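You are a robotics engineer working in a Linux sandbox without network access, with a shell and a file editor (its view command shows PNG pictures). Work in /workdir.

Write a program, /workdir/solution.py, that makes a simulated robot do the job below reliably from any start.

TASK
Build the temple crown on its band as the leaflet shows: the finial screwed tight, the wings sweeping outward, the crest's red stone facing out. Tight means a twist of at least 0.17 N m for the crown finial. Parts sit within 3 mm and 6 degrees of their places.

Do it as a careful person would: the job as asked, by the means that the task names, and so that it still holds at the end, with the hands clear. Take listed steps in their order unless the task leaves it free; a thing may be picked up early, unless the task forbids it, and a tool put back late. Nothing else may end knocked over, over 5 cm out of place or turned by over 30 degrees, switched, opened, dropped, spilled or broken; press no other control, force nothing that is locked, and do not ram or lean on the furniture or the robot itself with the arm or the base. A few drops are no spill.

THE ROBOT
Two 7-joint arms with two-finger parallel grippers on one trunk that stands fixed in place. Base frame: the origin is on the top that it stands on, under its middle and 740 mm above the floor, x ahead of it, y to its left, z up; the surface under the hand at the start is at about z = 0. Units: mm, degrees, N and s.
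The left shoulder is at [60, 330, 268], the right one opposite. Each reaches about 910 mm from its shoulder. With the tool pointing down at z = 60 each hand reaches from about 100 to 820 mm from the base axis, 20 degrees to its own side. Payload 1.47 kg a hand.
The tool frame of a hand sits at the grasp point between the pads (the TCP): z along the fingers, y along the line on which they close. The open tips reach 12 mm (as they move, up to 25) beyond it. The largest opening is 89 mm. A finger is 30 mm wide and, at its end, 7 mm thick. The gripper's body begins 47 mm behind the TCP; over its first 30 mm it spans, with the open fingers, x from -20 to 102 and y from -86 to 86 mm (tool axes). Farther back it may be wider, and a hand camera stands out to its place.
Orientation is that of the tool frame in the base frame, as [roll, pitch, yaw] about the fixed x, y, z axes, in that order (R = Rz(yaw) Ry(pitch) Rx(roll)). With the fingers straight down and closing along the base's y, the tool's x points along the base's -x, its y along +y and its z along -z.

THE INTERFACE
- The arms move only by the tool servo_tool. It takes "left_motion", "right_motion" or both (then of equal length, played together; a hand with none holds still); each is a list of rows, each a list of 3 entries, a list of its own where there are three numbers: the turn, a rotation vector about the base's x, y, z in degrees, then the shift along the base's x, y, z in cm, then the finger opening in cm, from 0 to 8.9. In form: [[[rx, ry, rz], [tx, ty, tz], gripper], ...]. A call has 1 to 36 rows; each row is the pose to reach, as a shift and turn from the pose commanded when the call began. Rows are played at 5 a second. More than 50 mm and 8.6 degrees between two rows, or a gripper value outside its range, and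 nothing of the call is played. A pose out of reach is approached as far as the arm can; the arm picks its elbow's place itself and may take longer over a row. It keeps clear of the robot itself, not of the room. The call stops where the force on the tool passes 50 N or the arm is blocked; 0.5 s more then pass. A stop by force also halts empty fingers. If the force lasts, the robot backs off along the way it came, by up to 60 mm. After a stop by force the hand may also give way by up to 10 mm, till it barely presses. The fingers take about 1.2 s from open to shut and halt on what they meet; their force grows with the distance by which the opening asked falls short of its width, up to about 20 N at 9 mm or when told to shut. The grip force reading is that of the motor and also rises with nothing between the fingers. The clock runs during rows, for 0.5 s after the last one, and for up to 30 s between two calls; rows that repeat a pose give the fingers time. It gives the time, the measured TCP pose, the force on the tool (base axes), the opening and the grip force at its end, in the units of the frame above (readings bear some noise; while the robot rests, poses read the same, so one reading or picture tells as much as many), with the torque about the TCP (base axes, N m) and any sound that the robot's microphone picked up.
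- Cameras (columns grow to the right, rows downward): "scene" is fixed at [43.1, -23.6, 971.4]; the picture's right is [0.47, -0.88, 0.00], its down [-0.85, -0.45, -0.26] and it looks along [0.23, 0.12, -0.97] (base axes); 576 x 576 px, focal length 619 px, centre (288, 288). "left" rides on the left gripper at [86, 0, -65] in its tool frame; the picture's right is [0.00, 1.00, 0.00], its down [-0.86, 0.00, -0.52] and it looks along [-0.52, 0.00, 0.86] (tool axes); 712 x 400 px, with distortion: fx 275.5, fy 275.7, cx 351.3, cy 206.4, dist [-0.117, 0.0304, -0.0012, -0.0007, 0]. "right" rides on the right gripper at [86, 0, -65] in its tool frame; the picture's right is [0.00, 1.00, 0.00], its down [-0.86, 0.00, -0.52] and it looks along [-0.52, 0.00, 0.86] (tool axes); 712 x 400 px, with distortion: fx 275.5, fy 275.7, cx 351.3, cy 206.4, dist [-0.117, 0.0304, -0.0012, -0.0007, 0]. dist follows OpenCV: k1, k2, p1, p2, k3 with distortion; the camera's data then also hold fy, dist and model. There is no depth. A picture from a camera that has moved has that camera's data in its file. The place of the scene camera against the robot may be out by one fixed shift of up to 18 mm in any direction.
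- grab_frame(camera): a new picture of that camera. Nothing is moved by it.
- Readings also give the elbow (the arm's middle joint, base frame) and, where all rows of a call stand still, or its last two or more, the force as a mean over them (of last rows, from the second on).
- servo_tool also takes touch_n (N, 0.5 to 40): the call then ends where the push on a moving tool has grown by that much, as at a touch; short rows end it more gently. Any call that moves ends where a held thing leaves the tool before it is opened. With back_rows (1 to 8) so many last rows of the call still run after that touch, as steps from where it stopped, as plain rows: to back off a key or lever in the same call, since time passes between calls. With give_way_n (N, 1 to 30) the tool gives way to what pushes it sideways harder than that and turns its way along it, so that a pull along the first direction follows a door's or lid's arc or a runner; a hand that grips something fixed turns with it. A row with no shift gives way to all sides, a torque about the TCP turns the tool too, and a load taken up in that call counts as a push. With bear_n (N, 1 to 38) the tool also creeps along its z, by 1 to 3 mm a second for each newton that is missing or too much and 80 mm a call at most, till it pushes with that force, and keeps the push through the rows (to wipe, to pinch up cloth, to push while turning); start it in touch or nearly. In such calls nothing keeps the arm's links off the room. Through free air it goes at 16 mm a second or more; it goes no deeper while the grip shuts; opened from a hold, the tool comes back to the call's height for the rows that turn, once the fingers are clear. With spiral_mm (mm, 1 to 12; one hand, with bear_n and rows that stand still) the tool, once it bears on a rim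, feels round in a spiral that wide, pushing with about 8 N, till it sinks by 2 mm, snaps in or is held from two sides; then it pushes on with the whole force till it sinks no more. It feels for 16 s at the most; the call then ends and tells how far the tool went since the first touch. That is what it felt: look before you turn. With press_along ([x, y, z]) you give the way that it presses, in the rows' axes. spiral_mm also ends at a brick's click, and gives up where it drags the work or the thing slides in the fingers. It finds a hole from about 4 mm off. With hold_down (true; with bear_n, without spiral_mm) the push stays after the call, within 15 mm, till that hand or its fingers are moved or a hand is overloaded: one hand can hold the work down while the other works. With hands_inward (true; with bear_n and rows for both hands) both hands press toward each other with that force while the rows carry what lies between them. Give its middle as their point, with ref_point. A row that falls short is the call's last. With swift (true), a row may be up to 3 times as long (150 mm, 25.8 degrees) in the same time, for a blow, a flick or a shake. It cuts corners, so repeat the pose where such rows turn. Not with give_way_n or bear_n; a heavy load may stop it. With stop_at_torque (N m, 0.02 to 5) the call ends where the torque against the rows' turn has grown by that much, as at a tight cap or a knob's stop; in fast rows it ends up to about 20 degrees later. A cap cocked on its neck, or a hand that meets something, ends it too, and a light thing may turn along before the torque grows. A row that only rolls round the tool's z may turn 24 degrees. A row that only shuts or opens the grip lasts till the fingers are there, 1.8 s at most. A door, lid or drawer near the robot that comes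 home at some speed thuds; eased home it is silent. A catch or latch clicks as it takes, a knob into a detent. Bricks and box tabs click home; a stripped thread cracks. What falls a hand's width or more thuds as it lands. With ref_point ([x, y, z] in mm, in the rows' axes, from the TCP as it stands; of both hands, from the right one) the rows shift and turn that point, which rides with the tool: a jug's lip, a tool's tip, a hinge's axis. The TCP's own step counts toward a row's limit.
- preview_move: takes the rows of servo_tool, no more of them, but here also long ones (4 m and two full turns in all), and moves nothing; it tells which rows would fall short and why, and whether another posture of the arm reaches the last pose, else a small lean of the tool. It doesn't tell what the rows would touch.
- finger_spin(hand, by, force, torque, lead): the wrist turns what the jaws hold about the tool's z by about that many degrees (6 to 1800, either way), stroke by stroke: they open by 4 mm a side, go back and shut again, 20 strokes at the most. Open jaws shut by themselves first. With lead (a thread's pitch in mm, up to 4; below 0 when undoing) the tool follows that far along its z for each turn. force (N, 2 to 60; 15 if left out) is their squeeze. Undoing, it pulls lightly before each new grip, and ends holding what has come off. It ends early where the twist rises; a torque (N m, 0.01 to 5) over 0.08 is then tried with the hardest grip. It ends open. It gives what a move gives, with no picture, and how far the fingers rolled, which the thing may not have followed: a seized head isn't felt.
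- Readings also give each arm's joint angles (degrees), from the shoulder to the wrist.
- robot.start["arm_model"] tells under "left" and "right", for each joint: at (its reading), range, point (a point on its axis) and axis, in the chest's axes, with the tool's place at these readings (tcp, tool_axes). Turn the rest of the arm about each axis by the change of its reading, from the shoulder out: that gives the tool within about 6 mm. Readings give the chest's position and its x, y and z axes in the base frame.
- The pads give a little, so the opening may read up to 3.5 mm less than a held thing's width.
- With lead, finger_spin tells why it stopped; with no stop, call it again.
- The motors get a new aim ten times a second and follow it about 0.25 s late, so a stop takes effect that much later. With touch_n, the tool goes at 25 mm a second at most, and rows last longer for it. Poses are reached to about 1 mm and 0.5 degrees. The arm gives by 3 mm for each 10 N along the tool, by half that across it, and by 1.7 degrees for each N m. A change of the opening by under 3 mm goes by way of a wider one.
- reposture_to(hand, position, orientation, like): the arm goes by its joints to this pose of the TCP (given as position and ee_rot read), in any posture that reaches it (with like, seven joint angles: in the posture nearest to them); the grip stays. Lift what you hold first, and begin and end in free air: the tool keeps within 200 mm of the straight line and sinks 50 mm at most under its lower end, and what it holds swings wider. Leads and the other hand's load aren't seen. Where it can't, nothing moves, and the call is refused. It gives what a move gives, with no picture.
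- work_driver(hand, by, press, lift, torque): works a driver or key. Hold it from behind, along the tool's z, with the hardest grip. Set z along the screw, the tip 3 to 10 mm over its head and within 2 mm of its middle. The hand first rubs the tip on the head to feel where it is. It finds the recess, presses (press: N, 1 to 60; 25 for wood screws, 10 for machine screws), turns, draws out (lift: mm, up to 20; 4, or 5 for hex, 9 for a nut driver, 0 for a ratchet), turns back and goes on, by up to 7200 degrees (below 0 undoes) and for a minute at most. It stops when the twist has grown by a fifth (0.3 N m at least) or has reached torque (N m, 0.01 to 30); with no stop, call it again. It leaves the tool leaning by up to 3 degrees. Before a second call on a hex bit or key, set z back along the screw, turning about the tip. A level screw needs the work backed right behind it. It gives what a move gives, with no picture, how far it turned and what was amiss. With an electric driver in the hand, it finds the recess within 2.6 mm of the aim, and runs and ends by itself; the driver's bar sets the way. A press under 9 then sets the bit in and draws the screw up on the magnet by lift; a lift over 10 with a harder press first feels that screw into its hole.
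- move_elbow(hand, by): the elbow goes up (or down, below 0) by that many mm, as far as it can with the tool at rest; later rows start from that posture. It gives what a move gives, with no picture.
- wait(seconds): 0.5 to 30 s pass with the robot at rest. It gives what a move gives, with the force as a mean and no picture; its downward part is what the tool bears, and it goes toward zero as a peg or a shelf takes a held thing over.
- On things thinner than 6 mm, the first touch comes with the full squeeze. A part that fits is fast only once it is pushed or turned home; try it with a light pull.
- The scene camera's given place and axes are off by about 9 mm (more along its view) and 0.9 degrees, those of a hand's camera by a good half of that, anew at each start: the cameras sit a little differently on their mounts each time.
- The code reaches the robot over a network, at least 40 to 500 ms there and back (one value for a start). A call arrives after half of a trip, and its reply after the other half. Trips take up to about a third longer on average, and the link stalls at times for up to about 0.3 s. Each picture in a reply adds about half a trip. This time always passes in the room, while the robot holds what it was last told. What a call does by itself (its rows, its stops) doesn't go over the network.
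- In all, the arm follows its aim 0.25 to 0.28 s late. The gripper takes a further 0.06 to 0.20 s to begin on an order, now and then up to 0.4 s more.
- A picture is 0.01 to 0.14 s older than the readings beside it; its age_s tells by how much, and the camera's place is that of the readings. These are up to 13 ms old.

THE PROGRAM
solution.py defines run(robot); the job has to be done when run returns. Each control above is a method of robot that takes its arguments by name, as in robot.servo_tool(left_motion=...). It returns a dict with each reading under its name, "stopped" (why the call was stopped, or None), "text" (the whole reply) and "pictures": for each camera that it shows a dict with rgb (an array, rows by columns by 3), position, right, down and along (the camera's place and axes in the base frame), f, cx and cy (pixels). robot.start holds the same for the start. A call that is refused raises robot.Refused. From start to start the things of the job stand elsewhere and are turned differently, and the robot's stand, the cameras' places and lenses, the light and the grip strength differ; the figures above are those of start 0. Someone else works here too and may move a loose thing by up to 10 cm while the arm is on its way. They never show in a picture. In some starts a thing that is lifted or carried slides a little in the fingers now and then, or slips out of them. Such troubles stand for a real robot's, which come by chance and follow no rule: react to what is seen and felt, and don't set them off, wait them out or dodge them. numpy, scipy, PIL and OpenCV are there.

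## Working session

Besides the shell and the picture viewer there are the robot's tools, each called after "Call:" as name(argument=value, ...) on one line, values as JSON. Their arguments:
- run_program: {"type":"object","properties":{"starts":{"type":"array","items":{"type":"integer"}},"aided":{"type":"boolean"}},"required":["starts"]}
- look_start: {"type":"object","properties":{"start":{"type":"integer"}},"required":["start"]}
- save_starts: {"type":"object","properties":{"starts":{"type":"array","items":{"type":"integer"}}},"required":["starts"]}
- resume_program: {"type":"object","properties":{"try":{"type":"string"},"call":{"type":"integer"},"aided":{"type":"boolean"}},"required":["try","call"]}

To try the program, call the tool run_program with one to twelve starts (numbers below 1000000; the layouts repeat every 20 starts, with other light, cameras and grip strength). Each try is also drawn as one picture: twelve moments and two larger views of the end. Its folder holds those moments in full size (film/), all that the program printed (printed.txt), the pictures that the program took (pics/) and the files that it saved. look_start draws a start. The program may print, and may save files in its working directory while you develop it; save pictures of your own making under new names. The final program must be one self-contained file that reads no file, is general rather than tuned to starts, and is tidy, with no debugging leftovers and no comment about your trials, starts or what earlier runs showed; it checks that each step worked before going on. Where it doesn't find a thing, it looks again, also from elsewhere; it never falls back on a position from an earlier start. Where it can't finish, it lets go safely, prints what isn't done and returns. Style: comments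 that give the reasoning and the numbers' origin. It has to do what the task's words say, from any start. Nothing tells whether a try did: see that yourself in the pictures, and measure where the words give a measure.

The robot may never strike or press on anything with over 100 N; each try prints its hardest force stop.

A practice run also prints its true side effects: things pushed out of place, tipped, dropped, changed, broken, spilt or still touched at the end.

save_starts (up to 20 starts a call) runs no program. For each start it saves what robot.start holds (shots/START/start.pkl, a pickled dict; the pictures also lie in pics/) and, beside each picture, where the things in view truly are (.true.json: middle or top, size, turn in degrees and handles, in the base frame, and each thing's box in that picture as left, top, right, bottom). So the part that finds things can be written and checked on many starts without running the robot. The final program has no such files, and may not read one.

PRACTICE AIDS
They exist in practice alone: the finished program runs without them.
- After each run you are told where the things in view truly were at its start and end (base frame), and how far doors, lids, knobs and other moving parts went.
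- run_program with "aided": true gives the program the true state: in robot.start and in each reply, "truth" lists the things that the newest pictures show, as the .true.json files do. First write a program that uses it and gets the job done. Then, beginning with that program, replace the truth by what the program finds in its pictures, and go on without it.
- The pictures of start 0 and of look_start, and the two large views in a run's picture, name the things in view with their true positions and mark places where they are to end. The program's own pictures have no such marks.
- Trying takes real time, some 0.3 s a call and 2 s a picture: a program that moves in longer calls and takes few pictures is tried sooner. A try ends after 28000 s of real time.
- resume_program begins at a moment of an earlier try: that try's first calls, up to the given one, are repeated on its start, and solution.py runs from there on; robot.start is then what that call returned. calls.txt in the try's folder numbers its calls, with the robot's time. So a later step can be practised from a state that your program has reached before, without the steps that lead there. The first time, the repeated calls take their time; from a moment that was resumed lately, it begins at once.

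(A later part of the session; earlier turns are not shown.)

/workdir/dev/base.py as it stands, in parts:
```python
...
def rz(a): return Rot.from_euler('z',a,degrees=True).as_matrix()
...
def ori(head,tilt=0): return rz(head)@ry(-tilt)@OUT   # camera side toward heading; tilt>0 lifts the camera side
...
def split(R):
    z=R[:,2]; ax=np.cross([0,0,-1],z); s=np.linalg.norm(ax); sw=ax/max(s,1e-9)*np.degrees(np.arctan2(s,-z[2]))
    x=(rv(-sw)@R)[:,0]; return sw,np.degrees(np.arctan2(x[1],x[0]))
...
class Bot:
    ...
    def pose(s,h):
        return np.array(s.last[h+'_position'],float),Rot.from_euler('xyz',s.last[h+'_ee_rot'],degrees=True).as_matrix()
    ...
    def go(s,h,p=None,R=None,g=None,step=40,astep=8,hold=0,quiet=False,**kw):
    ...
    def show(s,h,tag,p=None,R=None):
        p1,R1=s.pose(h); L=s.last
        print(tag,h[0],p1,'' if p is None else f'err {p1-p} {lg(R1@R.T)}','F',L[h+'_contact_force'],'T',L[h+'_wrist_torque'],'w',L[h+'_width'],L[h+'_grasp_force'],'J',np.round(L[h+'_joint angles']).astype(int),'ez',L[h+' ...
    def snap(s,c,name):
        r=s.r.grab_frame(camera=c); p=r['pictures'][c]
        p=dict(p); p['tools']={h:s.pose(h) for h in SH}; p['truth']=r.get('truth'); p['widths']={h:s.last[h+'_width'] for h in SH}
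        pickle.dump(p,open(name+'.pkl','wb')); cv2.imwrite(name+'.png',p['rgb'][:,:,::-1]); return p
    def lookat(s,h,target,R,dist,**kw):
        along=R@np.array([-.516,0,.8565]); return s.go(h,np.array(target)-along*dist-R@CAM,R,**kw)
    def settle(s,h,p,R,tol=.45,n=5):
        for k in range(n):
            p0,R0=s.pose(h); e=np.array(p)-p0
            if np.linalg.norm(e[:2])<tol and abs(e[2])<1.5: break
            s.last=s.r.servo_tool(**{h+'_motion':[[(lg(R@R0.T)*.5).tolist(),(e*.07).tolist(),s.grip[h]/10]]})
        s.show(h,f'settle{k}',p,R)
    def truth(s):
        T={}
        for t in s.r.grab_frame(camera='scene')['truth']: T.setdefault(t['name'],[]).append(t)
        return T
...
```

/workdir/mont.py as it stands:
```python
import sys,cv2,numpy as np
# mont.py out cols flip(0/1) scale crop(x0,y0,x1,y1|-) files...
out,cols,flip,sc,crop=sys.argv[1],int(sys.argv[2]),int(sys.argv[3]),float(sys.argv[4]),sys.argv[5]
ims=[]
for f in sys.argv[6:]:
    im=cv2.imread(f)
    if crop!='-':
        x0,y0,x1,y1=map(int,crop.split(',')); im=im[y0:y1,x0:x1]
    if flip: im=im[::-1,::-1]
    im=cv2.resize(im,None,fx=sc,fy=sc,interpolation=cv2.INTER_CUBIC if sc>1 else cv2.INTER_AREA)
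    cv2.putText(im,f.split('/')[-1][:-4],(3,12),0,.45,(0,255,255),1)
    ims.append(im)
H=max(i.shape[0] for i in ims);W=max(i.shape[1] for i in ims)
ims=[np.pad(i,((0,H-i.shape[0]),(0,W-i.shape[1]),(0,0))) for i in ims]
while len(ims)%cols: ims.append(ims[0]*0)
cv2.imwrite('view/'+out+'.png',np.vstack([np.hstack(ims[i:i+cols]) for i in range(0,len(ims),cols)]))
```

```bash
cd /workdir; R=$(ls -d runs/* | tail -1); grep -v '^go l\|^left_\|^right_\|^chest\|^clock' $R/printed.txt | sed 's/ J \[[^]]*\] ez [0-9.]*//' | cut -c1-250
```

```text
go r [ 350.3 -200.7  299.6] err [ 0.3 -0.7 -0.4] [0.05 0.13 0.1 ] F [0.0, 0.4, -1.1] T [0.0, -0.03, 0.01] w 89.0 0.0 None t 13.1
go r [413.   88.3 229.3] err [ 1.05 -1.07 -0.7 ] [-0.34  0.06 -0.29] F [1.7, -0.6, -0.2] T [-0.02, -0.02, 0.01] w 80.0 0.0 None t 15.5
go r [409.1  91.   90.2] err [-2.85  1.63 -1.02] [0.26 0.   0.21] F [0.3, 0.5, 0.7] T [-0.03, 0.02, 0.03] w 80.0 0.1 None t 17.3
go r [413.8  89.9  43.3] err [1.85 0.53 2.08] [0.26 0.   0.21] F [0.0, 0.5, 0.2] T [-0.03, 0.03, 0.0] w 80.0 0.1 None t 19.8
settle2 r [411.7  89.3  41.3] err [-0.25 -0.07  0.08] [ 0.02 -0.13 -0.15] F [0.3, -0.3, -0.5] T [-0.02, 0.0, -0.04] w 80.0 0.1 None t 21.9
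go r [411.6  89.4  41.5] err [-0.1  0.1  0.2] [-0.06 -0.07 -0.05] F [-0.3, 0.6, 0.1] T [0.0, 0.02, -0.03] w 57.6 27.1 None t 24.7
go r [410.6  87.9 273.2] err [-1.35 -1.47  1.98] [ 0.06  0.07 -0.05] F [-0.2, 0.2, -1.0] T [-0.02, 0.02, -0.02] w 57.6 27.5 None t 27.4
go r [219.4 -74.2 236.8] err [ 0.16  2.84 -0.71] [ 0.12 -0.18 -0.02] F [-0.7, 0.4, -1.0] T [-0.04, 0.0, -0.04] w 57.6 28.0 None t 29.6
go r [219.7 -77.4 190.9] err [ 0.46 -0.36 -1.61] [-0.05 -0.07 -0.02] F [0.3, 0.0, -1.1] T [0.01, 0.0, -0.01] w 57.6 27.5 None t 36.6
settle3 r [219.2 -76.7 192.2] err [-0.04  0.34 -0.31] [-0.   -0.    0.03] F [-0.5, 0.8, -0.4] T [-0.01, 0.0, -0.01] w 57.6 26.9 None t 39.7
go r [219.3 -77.6 173.8] err [ 0.06 -0.56  0.29] [-0.   -0.    0.03] F [-0.1, 0.3, -1.2] T [-0.02, 0.01, -0.03] w 57.6 26.9 None t 43.1
go r [219.2 -76.1  95.3] err [-0.04  0.94  7.79] [ 0.08 -0.05  0.03] F [-0.3, -1.0, -0.7] T [0.01, 0.0, -0.01] w 57.6 27.2 stopped in row 18 (right hand): the force on the tool changed by as much as was asked; the commanded pose now lies on the row's
seat [221.96 -72.06  65.79]
go r [219.3 -76.1  95.2] err [ 0.1  0.  -0.1] [0. 0. 0.] F [0.4, 0.0, -0.1] T [0.01, -0.02, 0.02] w 71.5 0.1 None t 50.3
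go r [219.  -77.1 206.6] err [-0.3 -1.   1.4] [ 0.05  0.07 -0.05] F [0.2, -0.8, -0.2] T [-0.02, 0.01, 0.01] w 71.5 0.0 None t 51.7
[{'name': 'large crown tier', 'centre': [222.0, -72.0, 82.0], 'size': [56.0, 56.0, 31.0], 'yaw': -174.0, 'tilt': 0, 'foot_top_z': [66.0, 97.0]}]
go r [389.2 232.1 230.8] err [0.2 2.1 0.8] [ 0.02  0.22 -0.07] F [-1.0, -0.4, -0.3] T [0.0, -0.02, -0.02] w 68.2 0.0 None t 60.3
go r [388.6 227.4  85.9] err [-0.4  -2.6  -2.54] [-0.09  0.05 -0.07] F [-0.5, 1.2, 0.1] T [0.01, -0.05, 0.02] w 68.2 0.1 None t 62.1
go r [389.6 230.2  38.8] err [0.6  0.2  0.36] [-0.   -0.   -0.07] F [0.3, 0.0, 0.1] T [0.03, -0.01, -0.03] w 68.2 0.1 None t 64.4
settle2 r [389.3 230.   38. ] err [ 0.3   0.   -0.44] [-0.   -0.   -0.07] F [-1.2, -0.5, 0.1] T [-0.03, -0.01, 0.01] w 68.2 0.1 None t 67.2
go r [389.3 230.5  38.6] err [0.  0.5 0.6] [ 0.  -0.   0.2] F [-0.4, -0.5, 0.4] T [-0.03, 0.0, 0.0] w 44.8 27.3 None t 69.9
go r [389.2 229.6 270.3] err [ 0.2  -0.4   1.86] [-0.   -0.    0.13] F [-0.5, 0.1, 0.4] T [0.07, 0.04, 0.04] w 44.8 27.1 None t 72.7
go r [222.9 -70.2 233.2] err [ 0.58  2.31 -1.4 ] [ 0.22 -0.02 -0.07] F [-0.3, -0.3, 0.4] T [-0.03, -0.01, 0.03] w 44.3 25.8 None t 75.3
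go r [221.2 -73.8 190.7] err [-1.12 -1.29  1.1 ] [-0.   -0.   -0.07] F [-0.1, 0.0, -0.8] T [-0.01, 0.01, -0.01] w 44.3 26.0 None t 82.0
settle3 r [222.2 -72.4 189.5] err [-0.12  0.11 -0.1 ] [-0.   -0.   -0.07] F [0.0, -0.8, -0.6] T [0.0, 0.01, 0.0] w 44.3 25.4 None t 85.1
go r [221.5 -73.1 170.4] err [-0.82 -0.59 -0.2 ] [ 0.08 -0.05 -0.07] F [1.8, 0.6, 0.8] T [0.02, -0.03, -0.01] w 44.3 26.8 None t 88.4
go r [221.5 -72.9 123.6] err [-0.82 -0.39  8.  ] [-0.   -0.   -0.07] F [0.0, 0.2, 0.5] T [0.03, 0.01, -0.01] w 44.3 25.7 stopped in row 11 (right hand): the force on the tool changed by as much as was asked; the commanded pose now lies on the row's l
seat [221.18 -73.39  97.  ]
go r [221.5 -72.9 123.6] err [0. 0. 0.] [0. 0. 0.] F [-0.3, -0.2, -0.3] T [0.02, -0.01, -0.02] w 59.6 0.1 None t 92.8
go r [222.1 -70.  232.1] err [ 0.6  2.9 -1.5] [-0.   0.   0.1] F [-0.6, 0.1, -0.5] T [0.01, -0.03, -0.02] w 59.6 0.1 None t 94.2
[{'name': 'medium crown tier', 'centre': [221.0, -73.0, 111.0], 'size': [44.0, 44.0, 27.0], 'yaw': 117.0, 'tilt': 0, 'foot_top_z': [97.0, 124.0]}]
go r [411.8 -46.4 234.3] err [-0.2 -4.4  4.3] [-0.15 -0.13 -0.09] F [0.8, 0.2, -1.0] T [0.03, 0.02, 0.03] w 55.5 0.1 None t 100.7
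go r [410.9 -39.3  88.6] err [-1.1   2.7  -0.95] [ 0.14 -0.01  0.21] F [-0.1, 0.0, -0.3] T [0.0, 0.0, -0.01] w 55.5 0.1 None t 102.5
go r [412.5 -43.4  37.6] err [ 0.5  -1.4  -1.95] [0.08 0.06 0.11] F [-0.9, 1.3, 0.1] T [-0.01, -0.01, 0.03] w 55.5 0.2 None t 104.8
settle4 r [411.6 -42.   39.6] err [-0.4   0.    0.05] [0.08 0.06 0.11] F [0.6, 0.4, 0.4] T [0.0, -0.02, 0.02] w 55.5 0.1 None t 108.9
go r [411.6 -41.6  39.7] err [0.  0.4 0.1] [-0.31 -0.25 -0.5 ] F [-0.5, 0.5, 0.4] T [0.01, -0.01, -0.02] w 0.0 21.5 None t 111.2
go r [409.7 -42.5 269.6] err [-2.3  -0.5   0.05] [ 0.14 -0.01  0.31] F [-0.8, 0.9, 0.7] T [-0.03, -0.05, -0.02] w 0.0 20.8 None t 113.7
go r [223.7 -72.2 233.1] err [ 2.09  0.63 -2.6 ] [-0.08 -0.31 -0.17] F [-0.4, -0.2, -0.3] T [0.01, -0.02, 0.02] w 0.0 21.1 None t 115.5
go r [222.1 -74.4 192.9] err [ 0.49 -1.57  2.2 ] [-0.08  0.05 -0.17] F [0.9, 1.0, 0.8] T [-0.03, -0.03, 0.0] w 0.0 22.0 None t 122.4
settle3 r [221.7 -73.  191.7] err [ 0.09 -0.17  1.  ] [ 0.11  0.17 -0.17] F [-0.7, 0.7, 0.3] T [0.01, 0.0, 0.01] w 0.0 21.0 None t 125.6
go r [222.1 -72.2 182.7] err [ 0.49  0.63 11.  ] [-0.08  0.05  0.03] F [0.0, 0.5, 0.2] T [0.0, -0.02, 0.0] w 0.0 21.9 stopped in row 6 (right hand): the force on the tool changed by as much as was asked; the commanded pose now lies on the row's line,
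spiral r [220.6 -69.7 182.4]  F [0.6, -0.7, 6.1] T [-0.06, -0.02, -0.07] w 0.0 21.7 None t 145.5
go r [220.1 -69.2 182.5] err [-1.51  3.63 38.8 ] [-0.17  0.11  0.03] F [0.3, -0.1, 1.6] T [0.01, -0.04, -0.02] w 0.0 21.4 stopped in row 2 (right hand): the force on the tool changed by as much as was asked; the commanded pose now lies on the row's l
seat [220.49 -69.37 154.8 ]
go r [219.3 -69.1 182.4] err [-0.8  0.1 -0.1] [ 0.08 -0.05  0.1 ] F [0.1, 0.3, -0.2] T [-0.02, -0.02, 0.02] w 48.1 0.1 None t 148.6
go r [218.  -67.1 291.1] err [-1.3  2.  -1.3] [ 0.08 -0.05  0.  ] F [-0.1, 0.7, 0.8] T [0.0, -0.01, 0.0] w 48.1 0.0 None t 150.0
[{'name': 'small crown tier', 'centre': [416.0, 43.0, 24.0], 'size': [32.0, 32.0, 23.0], 'yaw': -113.0, 'tilt': 0, 'foot_top_z': [12.0, 35.0]}]
go r [428.2 151.7 231.1] err [ 1.2 -3.3  1.1] [-0.5   0.   -0.08] F [0.4, 0.0, 0.2] T [-0.01, 0.05, 0.01] w 49.1 0.0 None t 157.0
go r [426.2 155.2  90.6] err [-0.8   0.2   0.71] [0.42 0.06 0.02] F [-0.2, -0.4, 1.0] T [-0.03, -0.01, -0.02] w 49.1 0.0 None t 158.8
go r [427.9 156.   39.4] err [ 0.9   1.   -0.49] [-0.12 -0.16  0.01] F [0.3, 0.1, -0.3] T [0.05, -0.01, 0.03] w 49.1 0.0 None t 161.3
settle4 r [427.4 154.6  39.8] err [ 0.4  -0.4  -0.09] [0.04 0.22 0.01] F [-0.2, -1.4, 0.4] T [0.02, 0.0, 0.03] w 49.1 0.1 None t 166.5
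go r [427.3 154.5  40.6] err [-0.1 -0.1  0.8] [0. 0. 0.] F [-0.1, -0.1, -0.1] T [0.01, -0.01, -0.03] w 24.6 27.4 None t 168.6
go r [425.4 154.5 270.1] err [-1.6  -0.5   0.21] [0.04 0.22 0.01] F [0.9, -0.1, -1.3] T [0.0, 0.0, -0.02] w 24.6 28.3 None t 171.3
go r [224.  -73.  237.5] err [1.77 0.46 0.9 ] [-0.08 -0.31  0.03] F [0.3, -0.1, -0.4] T [0.04, -0.02, 0.0] w 24.2 27.7 None t 173.8
go r [221.5 -73.5 190.7] err [-0.73 -0.04 -0.9 ] [0.28 0.06 0.03] F [-0.4, 0.6, 0.1] T [0.0, 0.01, 0.04] w 24.2 27.8 None t 180.6
settle4 r [222.2 -73.1 190.8] err [-0.03  0.36 -0.8 ] [ 0.22 -0.02  0.03] F [-0.2, -0.9, -0.6] T [0.02, 0.03, 0.0] w 24.2 27.4 None t 185.7
go r [221.9 -72.9 180.4] err [-0.33  0.56  7.8 ] [-0.12  0.19  0.03] F [-0.8, 0.7, -0.1] T [-0.02, 0.02, 0.0] w 24.2 27.8 stopped in row 7 (right hand): the force on the tool changed by as much as was asked; the commanded pose now lies on the row's l
spin r [222.  -72.6 177.3]  F [0.0, 0.0, 0.1] T [0.03, 0.0, -0.01] w 37.4 0.1 None t 253.5
[{'name': 'crown finial', 'centre': [222.0, -73.0, 171.0], 'size': [25.0, 25.0, 42.0], 'yaw': -100.0, 'tilt': 0, 'foot_top_z': [150.0, 192.0]}]
spin r [222.  -73.1 173.8]  F [-0.6, -0.2, 0.3] T [-0.01, 0.01, 0.02] w 36.3 0.1 None t 315.4
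[{'name': 'crown finial', 'centre': [222.0, -73.0, 168.0], 'size': [25.0, 25.0, 42.0], 'yaw': 80.0, 'tilt': 0, 'foot_top_z': [147.0, 189.0]}]
spin r [222.3 -73.1 173.3]  F [-0.1, 1.2, -0.3] T [0.02, -0.01, -0.01] w 37.5 0.1 the twist at the wrist rose to the torque asked for t 350.1
[{'name': 'crown finial', 'centre': [222.0, -73.0, 168.0], 'size': [25.0, 25.0, 42.0], 'yaw': -72.0, 'tilt': 0, 'foot_top_z': [147.0, 189.0]}]
go r [221.9 -74.5 284. ] err [-0.4 -1.4  0.7] [ 0.06 -0.13 -0.1 ] F [0.3, 0.6, -0.5] T [0.01, 0.0, 0.02] w 45.3 0.1 None t 352.0
[{'name': 'crown finial', 'centre': [222.0, -73.0, 168.0], 'size': [25.0, 25.0, 42.0], 'yaw': -72.0, 'tilt': 0, 'foot_top_z': [147.0, 189.0]}]
```

```bash
cd /workdir; R=runs/008_start12; grep 'stopped in row 18' $R/printed.txt | sed 's/.*stopped/stopped/'; python3 mont.py a 4 1 1.2 170,0,540,400 $R/{large_pre,large_grip,large_over,large_near,medium_pre,medium_grip,medium_over,medium_near,crown_pre,crown_grip,crown_over,crown_near}.png; python3 mont.py b 4 1 2 250,110,460,340 $R/{large_side,medium_side,crown_side,crown_done}.png; python3 - <<'E'
import cv2
im=cv2.imread('runs/008_start12/small_pre.png');cv2.imwrite('view/c.png',cv2.hconcat([im,cv2.imread('runs/008_start12/small_at.png')]))
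E
```

```text
stopped in row 18 (right hand): the force on the tool changed by as much as was asked; the commanded pose now lies on the row's line, as far along as the tool got t 48.9
```

View /workdir/view/a.png

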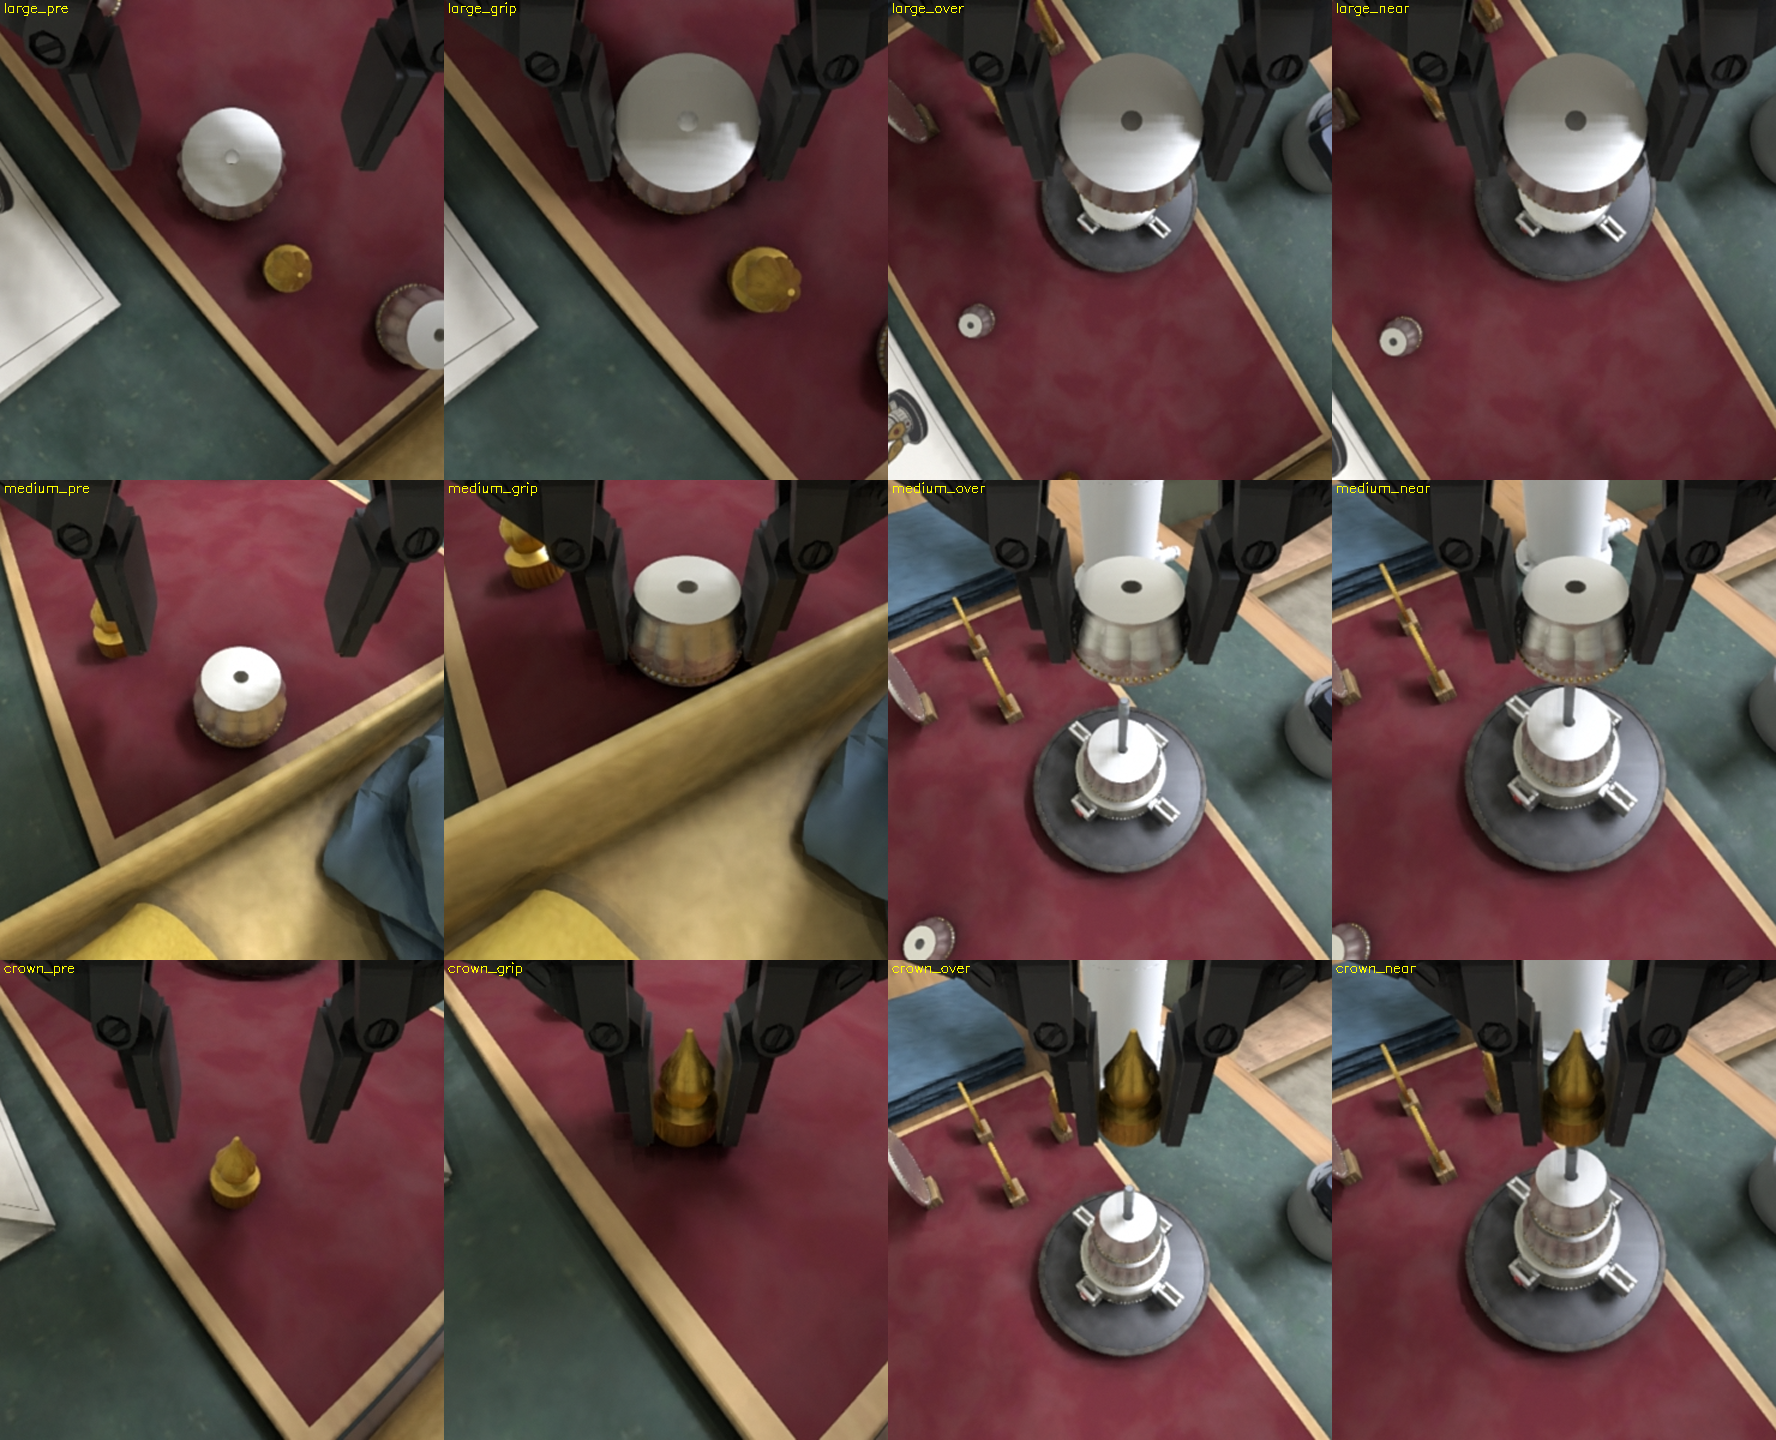

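View /workdir/view/b.png

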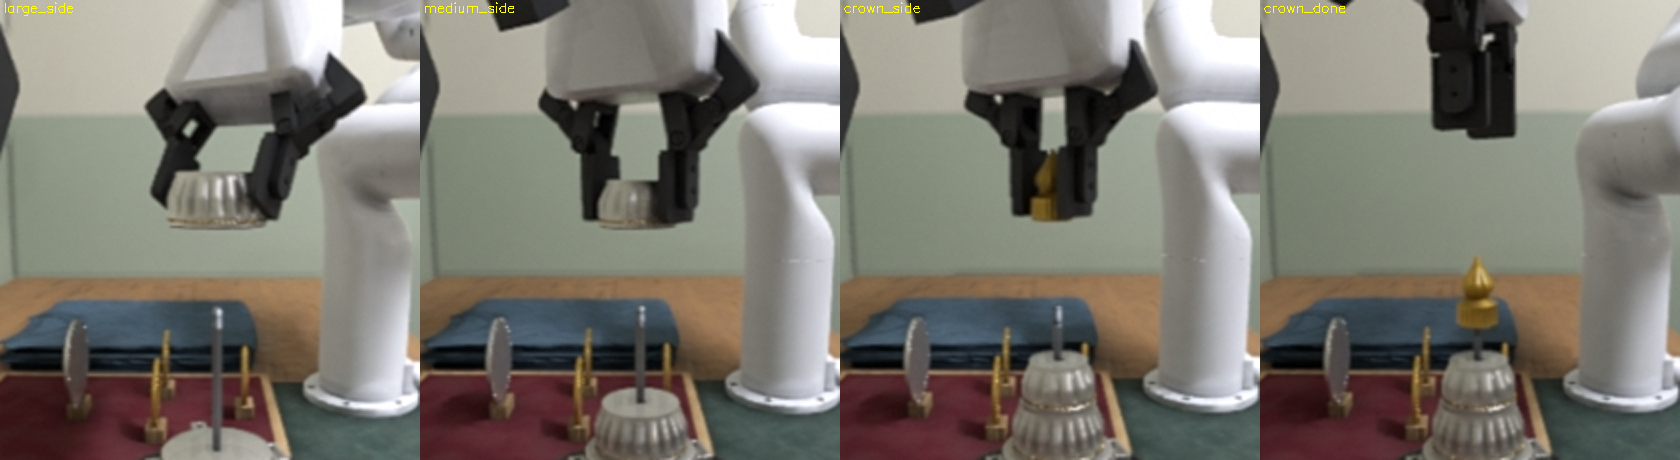

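View /workdir/view/c.png

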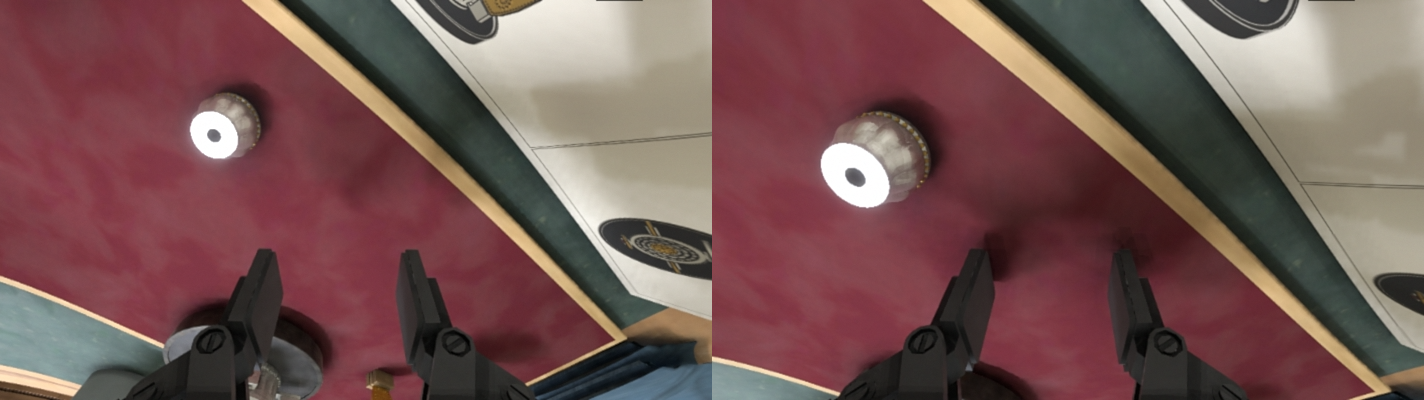

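```bash
cd /workdir; cat > dev/e7.py <<'E'
def run(robot):
    b=Bot(robot); T={}
    for t in robot.start['truth']: T.setdefault(t['name'],[]).append(t)
    b.go('right',[350,-200,300],ori(25)); b.go('left',[330,230,300],ori(60,-45))
    B=np.array(T['bedded crown band'][0]['centre'],float); B[2]=0; RB=rz(T['bedded crown band'][0]['yaw'])
    jobs=[('fan','round crown fan',0,0,[0,40.5],0,90,40,[12,62]),('wingA','crown wing',0,5.5,[47.5,0],0,90,40,[6,38]),('wingB','crown wing',1,5.5,[-47.5,0],180,-90,0,[6,38]),('crest','leaf crest',0,0,[0,-40.5],0,90,45,[5,42])]
    for n,name,i,dy,sock,turn,head,tilt,(gu,gv) in jobs:
        c=np.array(T[name][i]['centre'],float); foot=np.array([c[0],c[1]+dy,13]); RP=rz(-90)
        R=ori(head,tilt); p=foot+RP@[gu,0,gv]-R@[0,0,12]
        b.go('right',[p[0],p[1],230],R,g=30); b.go('right',p+[0,0,70],R,hold=1); b.snap('right',n+'_pre')
        b.go('right',p,R,step=15); b.settle('right',p,R)
        b.go('right',g=0); p0,R0=b.pose('right'); rel=R0.T@(foot-p0); relR=R0.T@RP; b.snap('right',n+'_grip')
        b.go('right',p+[0,0,8],R,step=3); b.go('right',p+[0,0,230],R); b.snap('right',n+'_up')
        b.go('right',[330,-60,270],ori(0,tilt),hold=2)
        f=b.pose('right')[0]+b.pose('right')[1]@rel
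        b.lookat('left',f+[0,0,35],ori(90,-45),200,hold=3); b.snap('left',n+'_side'); b.snap('right',n+'_shown')
        b.go('left',[330,260,300],ori(60,-45))
        RS=RB@rz(turn); R2=RS@relR.T; q=B+RB@[*sock,0]+[0,0,62]-R2@rel
        b.go('right',q+[0,0,160],R2); b.go('right',q+[0,0,40],R2); b.snap('right',n+'_over')
        b.go('right',q+[0,0,4],R2,step=10); b.settle('right',q+[0,0,4],R2); b.snap('right',n+'_near')
        b.go('right',q+[0,0,-20],R2,step=2,touch_n=4); z=(b.pose('right')[0]+R2@rel); print('foot',z)
        if z[2]>56:
            b.last=robot.servo_tool(right_motion=[[[0,0,0],[0,0,0],0]]*3,bear_n=8,spiral_mm=3,press_along=[0,0,-1]); b.show('right','spiral'); print([l for l in b.last['text'].split('\n') if not l.startswith(('left_','right_','chest'))])
        b.go('right',q+[0,0,-22],R2,step=2,touch_n=12); print('seat',(b.pose('right')[0]+R2@rel)); print([l for l in b.last['text'].split('\n') if not l.startswith(('left_','right_','chest'))])
        b.snap('right',n+'_in')
        b.go('right',g=13); b.go('right',b.pose('right')[0]+[0,0,30]-R2[:,2]*40); b.go('right',b.pose('right')[0]+[0,0,120]); b.snap('right',n+'_done')
        print([t for t in b.truth()[name]])
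E
cat dev/base.py dev/e7.py > solution.py
```

```text
(no output)
```

Call:
run_program(starts=[7], aided=true)

```text
start 7: the program ran to its end; ended at 190 s after 137 calls; force stops 0; side effects: none; picture: runs/009_start7/film.png
truly, at the start (base frame, mm): bedded crown band middle [260.0, -50.0, 85.0], turned -90.0 degrees; large crown tier middle [445.0, -58.0, 28.0], turned 45.0 degrees; medium crown tier middle [137.0, 101.0, 14.0], turned 62.0 degrees; small crown tier middle [352.0, 63.0, 24.0], turned 156.0 degrees; round crown fan middle [355.0, -250.0, 60.0], turned -90.0 degrees; leaf crest middle [195.0, -250.0, 48.0], turned -90.0 degrees; crown wing middle [275.0, -205.0, 46.0], turned -90.0 degrees; crown wing middle [275.0, -305.0, 46.0], turned -90.0 degrees; crown finial middle [163.0, 236.0, 33.0], turned -48.0 degrees; crown leaflet middle [604.0, 3.0, 133.0], turned -89.0 degrees; red work board middle [320.0, -50.0, 13.0], turned -90.0 degrees; yellow polishing cloth middle [541.0, 341.0, 20.0]; washing basket middle [385.0, 394.0, 30.0], turned -90.0 degrees; blue work t-shirt middle [299.0, 391.0, 50.0]; folded blue t-shirt middle [346.0, -536.0, 29.0], turned -89.0 degrees; folded blue t-shirt middle [359.0, -534.0, 9.0], turned -91.0 degrees
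truly, at the end (base frame, mm): bedded crown band middle [260.0, -50.0, 85.0], turned -90.0 degrees; large crown tier middle [445.0, -58.0, 28.0], turned 45.0 degrees; medium crown tier middle [137.0, 101.0, 14.0], turned 62.0 degrees; small crown tier middle [352.0, 63.0, 24.0], turned 156.0 degrees; round crown fan middle [300.0, -49.0, 94.0], turned -90.0 degrees; leaf crest middle [220.0, -50.0, 82.0], turned -90.0 degrees; crown wing middle [260.0, -103.0, 80.0], turned -90.0 degrees; crown wing middle [260.0, 3.0, 80.0], turned 90.0 degrees; crown finial middle [163.0, 236.0, 33.0], turned -48.0 degrees; blue work t-shirt middle [299.0, 391.0, 50.0]; red work board middle [320.0, -50.0, 13.0], turned -90.0 degrees; washing basket middle [385.0, 394.0, 30.0], turned -90.0 degrees; yellow polishing cloth middle [541.0, 341.0, 20.0]; pink polishing cloth middle [539.0, 445.0, 27.0]; crown leaflet middle [604.0, 3.0, 133.0], turned -89.0 degrees; wooden cloth tray middle [355.0, 595.0, 10.0], turned 0.0 degrees
9.7 260.1 300.4] err [-0.3  0.1  0.4] [-0.37 -0.03  0.11] F [-0.1, -0.4, 0.4] T [0.03, -0.02, 0.02] w 88.7 0.1 J [ -4 -20  -9 130  30 101  46] ez 563.4 None t 171.5
go r [219.2 -63.4 275. ] err [ 0.2 -0.  -0.4] [-0.1   0.36  0.15] F [0.1, 1.0, -0.5] T [-0.05, -0.01, -0.01] w 3.5 25.8 J [ 53 -64 -11 169  30  44 -61] ez 445.4 None t 175.1
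go r [219.1 -63.  155.4] err [ 0.1  0.4 -0. ] [ 0.1  -0.14 -0.14] F [-0.7, 0.1, 0.1] T [0.03, -0.05, -0.03] w 3.5 25.4 J [ 88 -86 -85 177 -79  41  -8] ez 294.5 None t 177.7
go r [219.5 -64.4 119.6] err [ 0.5 -1.   0.2] [ 0.1  -0.14 -0.24] F [0.3, 0.5, -0.2] T [0.0, 0.01, 0.0] w 3.5 25.2 J [ 89 -81 -98 177 -92  36  -7] ez 304.1 None t 179.3
settle2 r [219.  -63.  119.4] err [ 0.   0.4 -0. ] [ 0.   -0.14  0.36] F [0.4, -0.7, 0.1] T [0.02, -0.01, 0.0] w 3.5 24.8 J [ 90 -81 -98 176 -92  36  -8] ez 305.3 None t 180.9
go r [219.4 -62.8 101.3] err [0.4 0.6 5.9] [-0.3  -0.07  0.13] F [0.4, 0.6, -1.0] T [0.08, -0.03, -0.03] w 3.5 25.3 J [  92  -80 -104  175  -98   34   -6] ez 309.2 stopped in row 12 (right hand): the force on the tool changed by as much as was asked; the commanded pose now lies on the row's line, as far along as the tool got t 184.0
foot [219.9 -49.4  47.9]
go r [219.4 -63.4 100.2] err [ 0.4 -0.   6.8] [ 0.4 -0.  -0.3] F [0.1, 0.5, -0.1] T [0.04, 0.03, 0.02] w 3.5 24.8 J [  92  -80 -105  175 -100   33   -5] ez 309.2 stopped in row 4 (right hand): the force on the tool changed by as much as was asked; the commanded pose now lies on the row's line, as far along as the tool got t 185.4
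seat [219.9 -50.   46.8]
['clock: 185.4', "right joints allow a turn about the tool's z of: [190.0, -280.0]", "stopped in row 4 (right hand): the force on the tool changed by as much as was asked; the commanded pose now lies on the row's line, as far along as the tool got"]
go r [218.7 -62.8 100.3] err [-0.7  0.6  0.1] [-0.4   0.22 -0.09] F [-0.5, 0.1, 0.1] T [0.01, 0.0, 0.02] w 12.9 0.1 J [  92  -80 -104  175 -100   34   -5] ez 306.7 None t 186.8
go r [218.7 -90.8 158.5] err [-0.14  0.19 -0.18] [ 0.1 -0.   0.3] F [0.1, -0.9, -0.9] T [0.04, -0.04, -0.06] w 12.9 0.1 J [  67  -22  -58  164 -126  -32   52] ez 549.6 None t 188.8
go r [218.7 -91.4 278.9] err [ 0.  -0.6  0.4] [-0.   -0.14 -0.14] F [0.3, 0.2, -0.2] T [-0.01, -0.04, 0.03] w 12.9 0.1 J [  48  -32  -25  147 -143  -49   92] ez 542.1 None t 190.0
[{'name': 'leaf crest', 'centre': [220.0, -50.0, 82.0], 'size': [39.0, 4.0, 69.0], 'yaw': -90.0, 'tilt': 0, 'foot_top_z': [47.0, 116.0]}]
```

```bash
cd /workdir; R=$(ls -d runs/* | tail -1); grep -v '^go l\|^left_\|^right_\|^chest\|^clock' $R/printed.txt | sed 's/ err \[[^]]*\] \[[^]]*\]//; s/ T \[[^]]*\]//; s/the force on the tool changed.*got//' | cut -c1-330 | grep -v 'w 30\.\|w 29\.\|w 13\.\|w 12\.'; python3 mont.py a 6 1 1.1 220,0,490,400 $R/{fan,wingA,wingB,crest}_{pre,grip,shown,over,in,side}.png
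```

```text
go r [ 350.  -200.5  299.4] F [-0.5, 0.2, -0.5] w 88.9 0.1 J [ 40 -32 -12 134  -7  78   6] ez 543.4 None t 6.8
go r [ 354.8 -269.3   84.2] F [-0.1, -0.5, 0.5] w 3.3 25.0 J [ 64 -51 -88 160 -21  39 -88] ez 451.8 None t 24.0
go r [ 355.5 -269.6   92. ] F [0.5, 0.1, -1.0] w 3.3 25.3 J [ 63 -51 -86 160 -20  41 -88] ez 455.6 None t 25.5
go r [ 354.6 -270.7  313.8] F [0.7, 0.2, -0.9] w 3.3 25.9 J [ 54 -62 -50 142  -5  73 -71] ez 437.3 None t 27.3
go r [330.6 -59.8 270.4] F [-0.1, -0.2, -0.9] w 3.3 25.6 J [ 13 -47  42 153  -2  38  54] ez 495.2 None t 31.6
go r [299.9 -68.9 292.7] F [0.1, 0.2, 0.6] w 3.3 25.9 J [ 65 -50 -29 155  11  44 -56] ez 492.3 None t 39.9
go r [300.4 -69.8 173.6] F [0.4, 0.9, -0.1] w 3.3 25.3 J [ 74 -41 -43 167  16  22 -70] ez 515.7 None t 41.1
go r [300.1 -69.1 137.3] F [-1.2, 0.3, -0.9] w 3.3 25.6 J [ 83 -38 -53 169  19  14 -77] ez 518.3 None t 42.7
settle0 r [300.1 -69.1 137.3] F [-1.2, 0.3, -0.9] w 3.3 25.6 J [ 83 -38 -53 169  19  14 -77] ez 518.3 None t 42.7
go r [300.7 -68.9 128.1] F [1.3, 0.6, -0.5] w 3.3 26.2 J [ 86 -37 -56 169  20  12 -78] ez 522.6 stopped in row 7 (right hand):  t 44.9
foot [300.9 -49.6  56.9]
spiral r [298.8 -69.  116.1]  F [7.7, -4.4, 7.6] w 3.3 25.6 J [ 91 -37 -62 170  20   8 -82] ez 514.6 None t 62.5
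['clock: 62.5', "right joints allow a turn about the tool's z of: [290.0, -160.0]", 'the right tool went since the first touch: [-2.2, -0.1, -1.9]']
go r [299.8 -68.7 116.2] F [0.3, -0.1, 0.1] w 3.3 25.1 J [ 91 -37 -63 170  20   8 -82] ez 515.3 stopped in row 3 (right hand):  t 63.9
seat [300.  -49.4  45. ]
['clock: 63.9', "right joints allow a turn about the tool's z of: [290.0, -160.0]", "stopped in row 3 (right hand): "]
[{'name': 'round crown fan', 'centre': [300.0, -49.0, 94.0], 'size': [82.0, 4.0, 94.0], 'yaw': -90.0, 'tilt': 0, 'foot_top_z': [47.0, 141.0]}]
go r [ 275.2 -213.3   59.6] F [0.7, -0.8, 0.2] w 3.7 25.2 J [ 53 -43 -76 179  -7  25 -97] ez 491.4 None t 75.0
go r [ 274.9 -213.5   67.9] F [1.1, 0.9, -0.1] w 3.7 24.8 J [ 50 -45 -73 179  -7  28 -96] ez 486.5 None t 76.4
go r [ 274.9 -213.3  290.3] F [-0.1, -0.8, -0.1] w 3.7 25.4 J [ 42 -71 -36 159   3  70 -67] ez 402.3 None t 78.2
go r [329.9 -59.9 270.1] F [0.0, -0.8, -0.6] w 3.7 25.1 J [  6 -52  49 153  11  38  44] ez 472.5 None t 82.2
go r [ 259.9 -110.5  268.4] F [0.1, 0.5, -0.3] w 3.7 25.7 J [ 51 -62 -22 165  14  51 -61] ez 448.6 None t 90.1
go r [ 260.9 -112.6  149.4] F [0.1, 0.5, -0.6] w 3.7 25.2 J [ 56 -51 -35 178  16  28 -76] ez 485.8 None t 91.3
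go r [ 259.7 -110.3  111.7] F [0.1, 0.3, -0.6] w 3.7 25.2 J [ 67 -44 -46 180  20  16 -83] ez 502.5 None t 92.9
settle3 r [ 260.5 -111.   112.6] F [0.1, 0.5, 0.4] w 3.7 24.7 J [ 66 -44 -45 180  20  17 -83] ez 502.2 None t 95.3
go r [ 259.6 -111.3   93.4] F [0.2, 0.6, 1.1] w 3.7 25.4 J [ 74 -42 -53 180  22  10 -88] ez 508.2 stopped in row 13 (right hand):  t 98.6
foot [259.4 -97.5  46.8]
go r [ 260.3 -111.    93.7] F [0.5, 0.7, 1.4] w 3.7 25.6 J [ 74 -41 -54 180  22  10 -88] ez 510.4 stopped in row 3 (right hand):  t 99.8
seat [260.1 -97.2  47.1]
['clock: 99.8', "right joints allow a turn about the tool's z of: [20.0, -150.0]", "stopped in row 3 (right hand): "]
[{'name': 'crown wing', 'centre': [260.0, -103.0, 80.0], 'size': [36.0, 4.0, 65.0], 'yaw': -90.0, 'tilt': 0, 'foot_top_z': [47.0, 112.0]}, {'name': 'crown wing', 'centre': [275.0, -305.0, 46.0], 'size': [36.0, 4.0, 65.0], 'yaw': -90.0, 'tilt': 0, 'foot_top_z': [13.0, 78.0]}]
go r [ 274.6 -305.6   62.8] F [0.0, 0.1, 0.7] w 3.8 24.8 J [-15 -38  31 177  29  41  77] ez 528.8 None t 118.6
go r [ 275.1 -304.5   71.2] F [0.3, 0.0, -1.1] w 3.8 25.0 J [-14 -41  31 177  29  44  78] ez 515.5 None t 120.2
go r [ 274.4 -306.5  292.2] F [1.1, 0.6, -0.3] w 3.8 25.7 J [-20 -57  16 147  14  89  78] ez 469.9 None t 122.0
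go r [330.9 -59.1 270.6] F [-0.4, 0.6, -0.4] w 3.8 25.3 J [  6 -22  34 128  13  72  34] ez 557.3 None t 125.5
go r [260.2   3.4 272.6] F [-0.5, -0.1, -0.8] w 3.8 25.1 J [ 26 -20  28 127  10  71 -40] ez 559.1 None t 133.1
go r [260.8   4.3 152.4] F [-0.8, 0.2, 0.4] w 3.8 25.7 J [ 26 -11  32 140   7  49 -37] ez 563.5 None t 134.5
go r [260.2   2.7 115.1] F [0.1, -1.3, 0.7] w 3.8 24.9 J [ 26  -6  33 143   5  42 -34] ez 563.7 None t 136.0
settle4 r [259.9   2.7 114.8] F [-1.0, -0.3, -0.2] w 3.8 25.5 J [ 26  -6  33 143   5  42 -34] ez 563.9 None t 140.0
go r [259.9   3.8  96.5] F [-0.1, -1.0, 0.0] w 3.8 25.1 J [ 26  -3  34 144   2  38 -32] ez 562.1 stopped in row 11 (right hand):  t 143.1
foot [259.5  -2.3  46.7]
go r [260.1   3.8  96.5] F [-0.7, -0.6, 1.1] w 3.8 25.2 J [ 26  -3  34 144   2  39 -33] ez 560.5 stopped in row 4 (right hand):  t 144.5
seat [259.7  -2.3  46.7]
['clock: 144.5', "right joints allow a turn about the tool's z of: [210.0, -140.0]", "stopped in row 4 (right hand): "]
[{'name': 'crown wing', 'centre': [260.0, -103.0, 80.0], 'size': [36.0, 4.0, 65.0], 'yaw': -90.0, 'tilt': 0, 'foot_top_z': [47.0, 112.0]}, {'name': 'crown wing', 'centre': [260.0, 3.0, 80.0], 'size': [36.0, 4.0, 65.0], 'yaw': 90.0, 'tilt': 0, 'foot_top_z': [47.0, 112.0]}]
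go r [ 194.5 -263.4   66.4] F [0.8, 0.2, -0.4] w 3.5 25.4 J [   2  -98 -110  181  -65   94  -82] ez 205.1 None t 159.9
go r [ 195.6 -263.    71.5] F [-0.5, -0.5, 0.0] w 3.5 25.7 J [   2  -99 -108  181  -63   95  -81] ez 204.5 None t 161.1
go r [ 194.7 -264.3  293.1] F [0.8, 0.0, -0.7] w 3.5 24.6 J [ 30 -96 -40 162   0  92 -64] ez 277.5 None t 162.9
go r [329.8 -58.9 270.7] F [0.2, -0.4, 0.8] w 3.5 25.2 J [  0 -62  58 155  24  37  37] ez 430.1 None t 167.0
go r [219.2 -63.4 275. ] F [0.1, 1.0, -0.5] w 3.5 25.8 J [ 53 -64 -11 169  30  44 -61] ez 445.4 None t 175.1
go r [219.1 -63.  155.4] F [-0.7, 0.1, 0.1] w 3.5 25.4 J [ 88 -86 -85 177 -79  41  -8] ez 294.5 None t 177.7
go r [219.5 -64.4 119.6] F [0.3, 0.5, -0.2] w 3.5 25.2 J [ 89 -81 -98 177 -92  36  -7] ez 304.1 None t 179.3
settle2 r [219.  -63.  119.4] F [0.4, -0.7, 0.1] w 3.5 24.8 J [ 90 -81 -98 176 -92  36  -8] ez 305.3 None t 180.9
go r [219.4 -62.8 101.3] F [0.4, 0.6, -1.0] w 3.5 25.3 J [  92  -80 -104  175  -98   34   -6] ez 309.2 stopped in row 12 (right hand):  t 184.0
foot [219.9 -49.4  47.9]
go r [219.4 -63.4 100.2] F [0.1, 0.5, -0.1] w 3.5 24.8 J [  92  -80 -105  175 -100   33   -5] ez 309.2 stopped in row 4 (right hand):  t 185.4
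seat [219.9 -50.   46.8]
['clock: 185.4', "right joints allow a turn about the tool's z of: [190.0, -280.0]", "stopped in row 4 (right hand): "]
[{'name': 'leaf crest', 'centre': [220.0, -50.0, 82.0], 'size': [39.0, 4.0, 69.0], 'yaw': -90.0, 'tilt': 0, 'foot_top_z': [47.0, 116.0]}]
```

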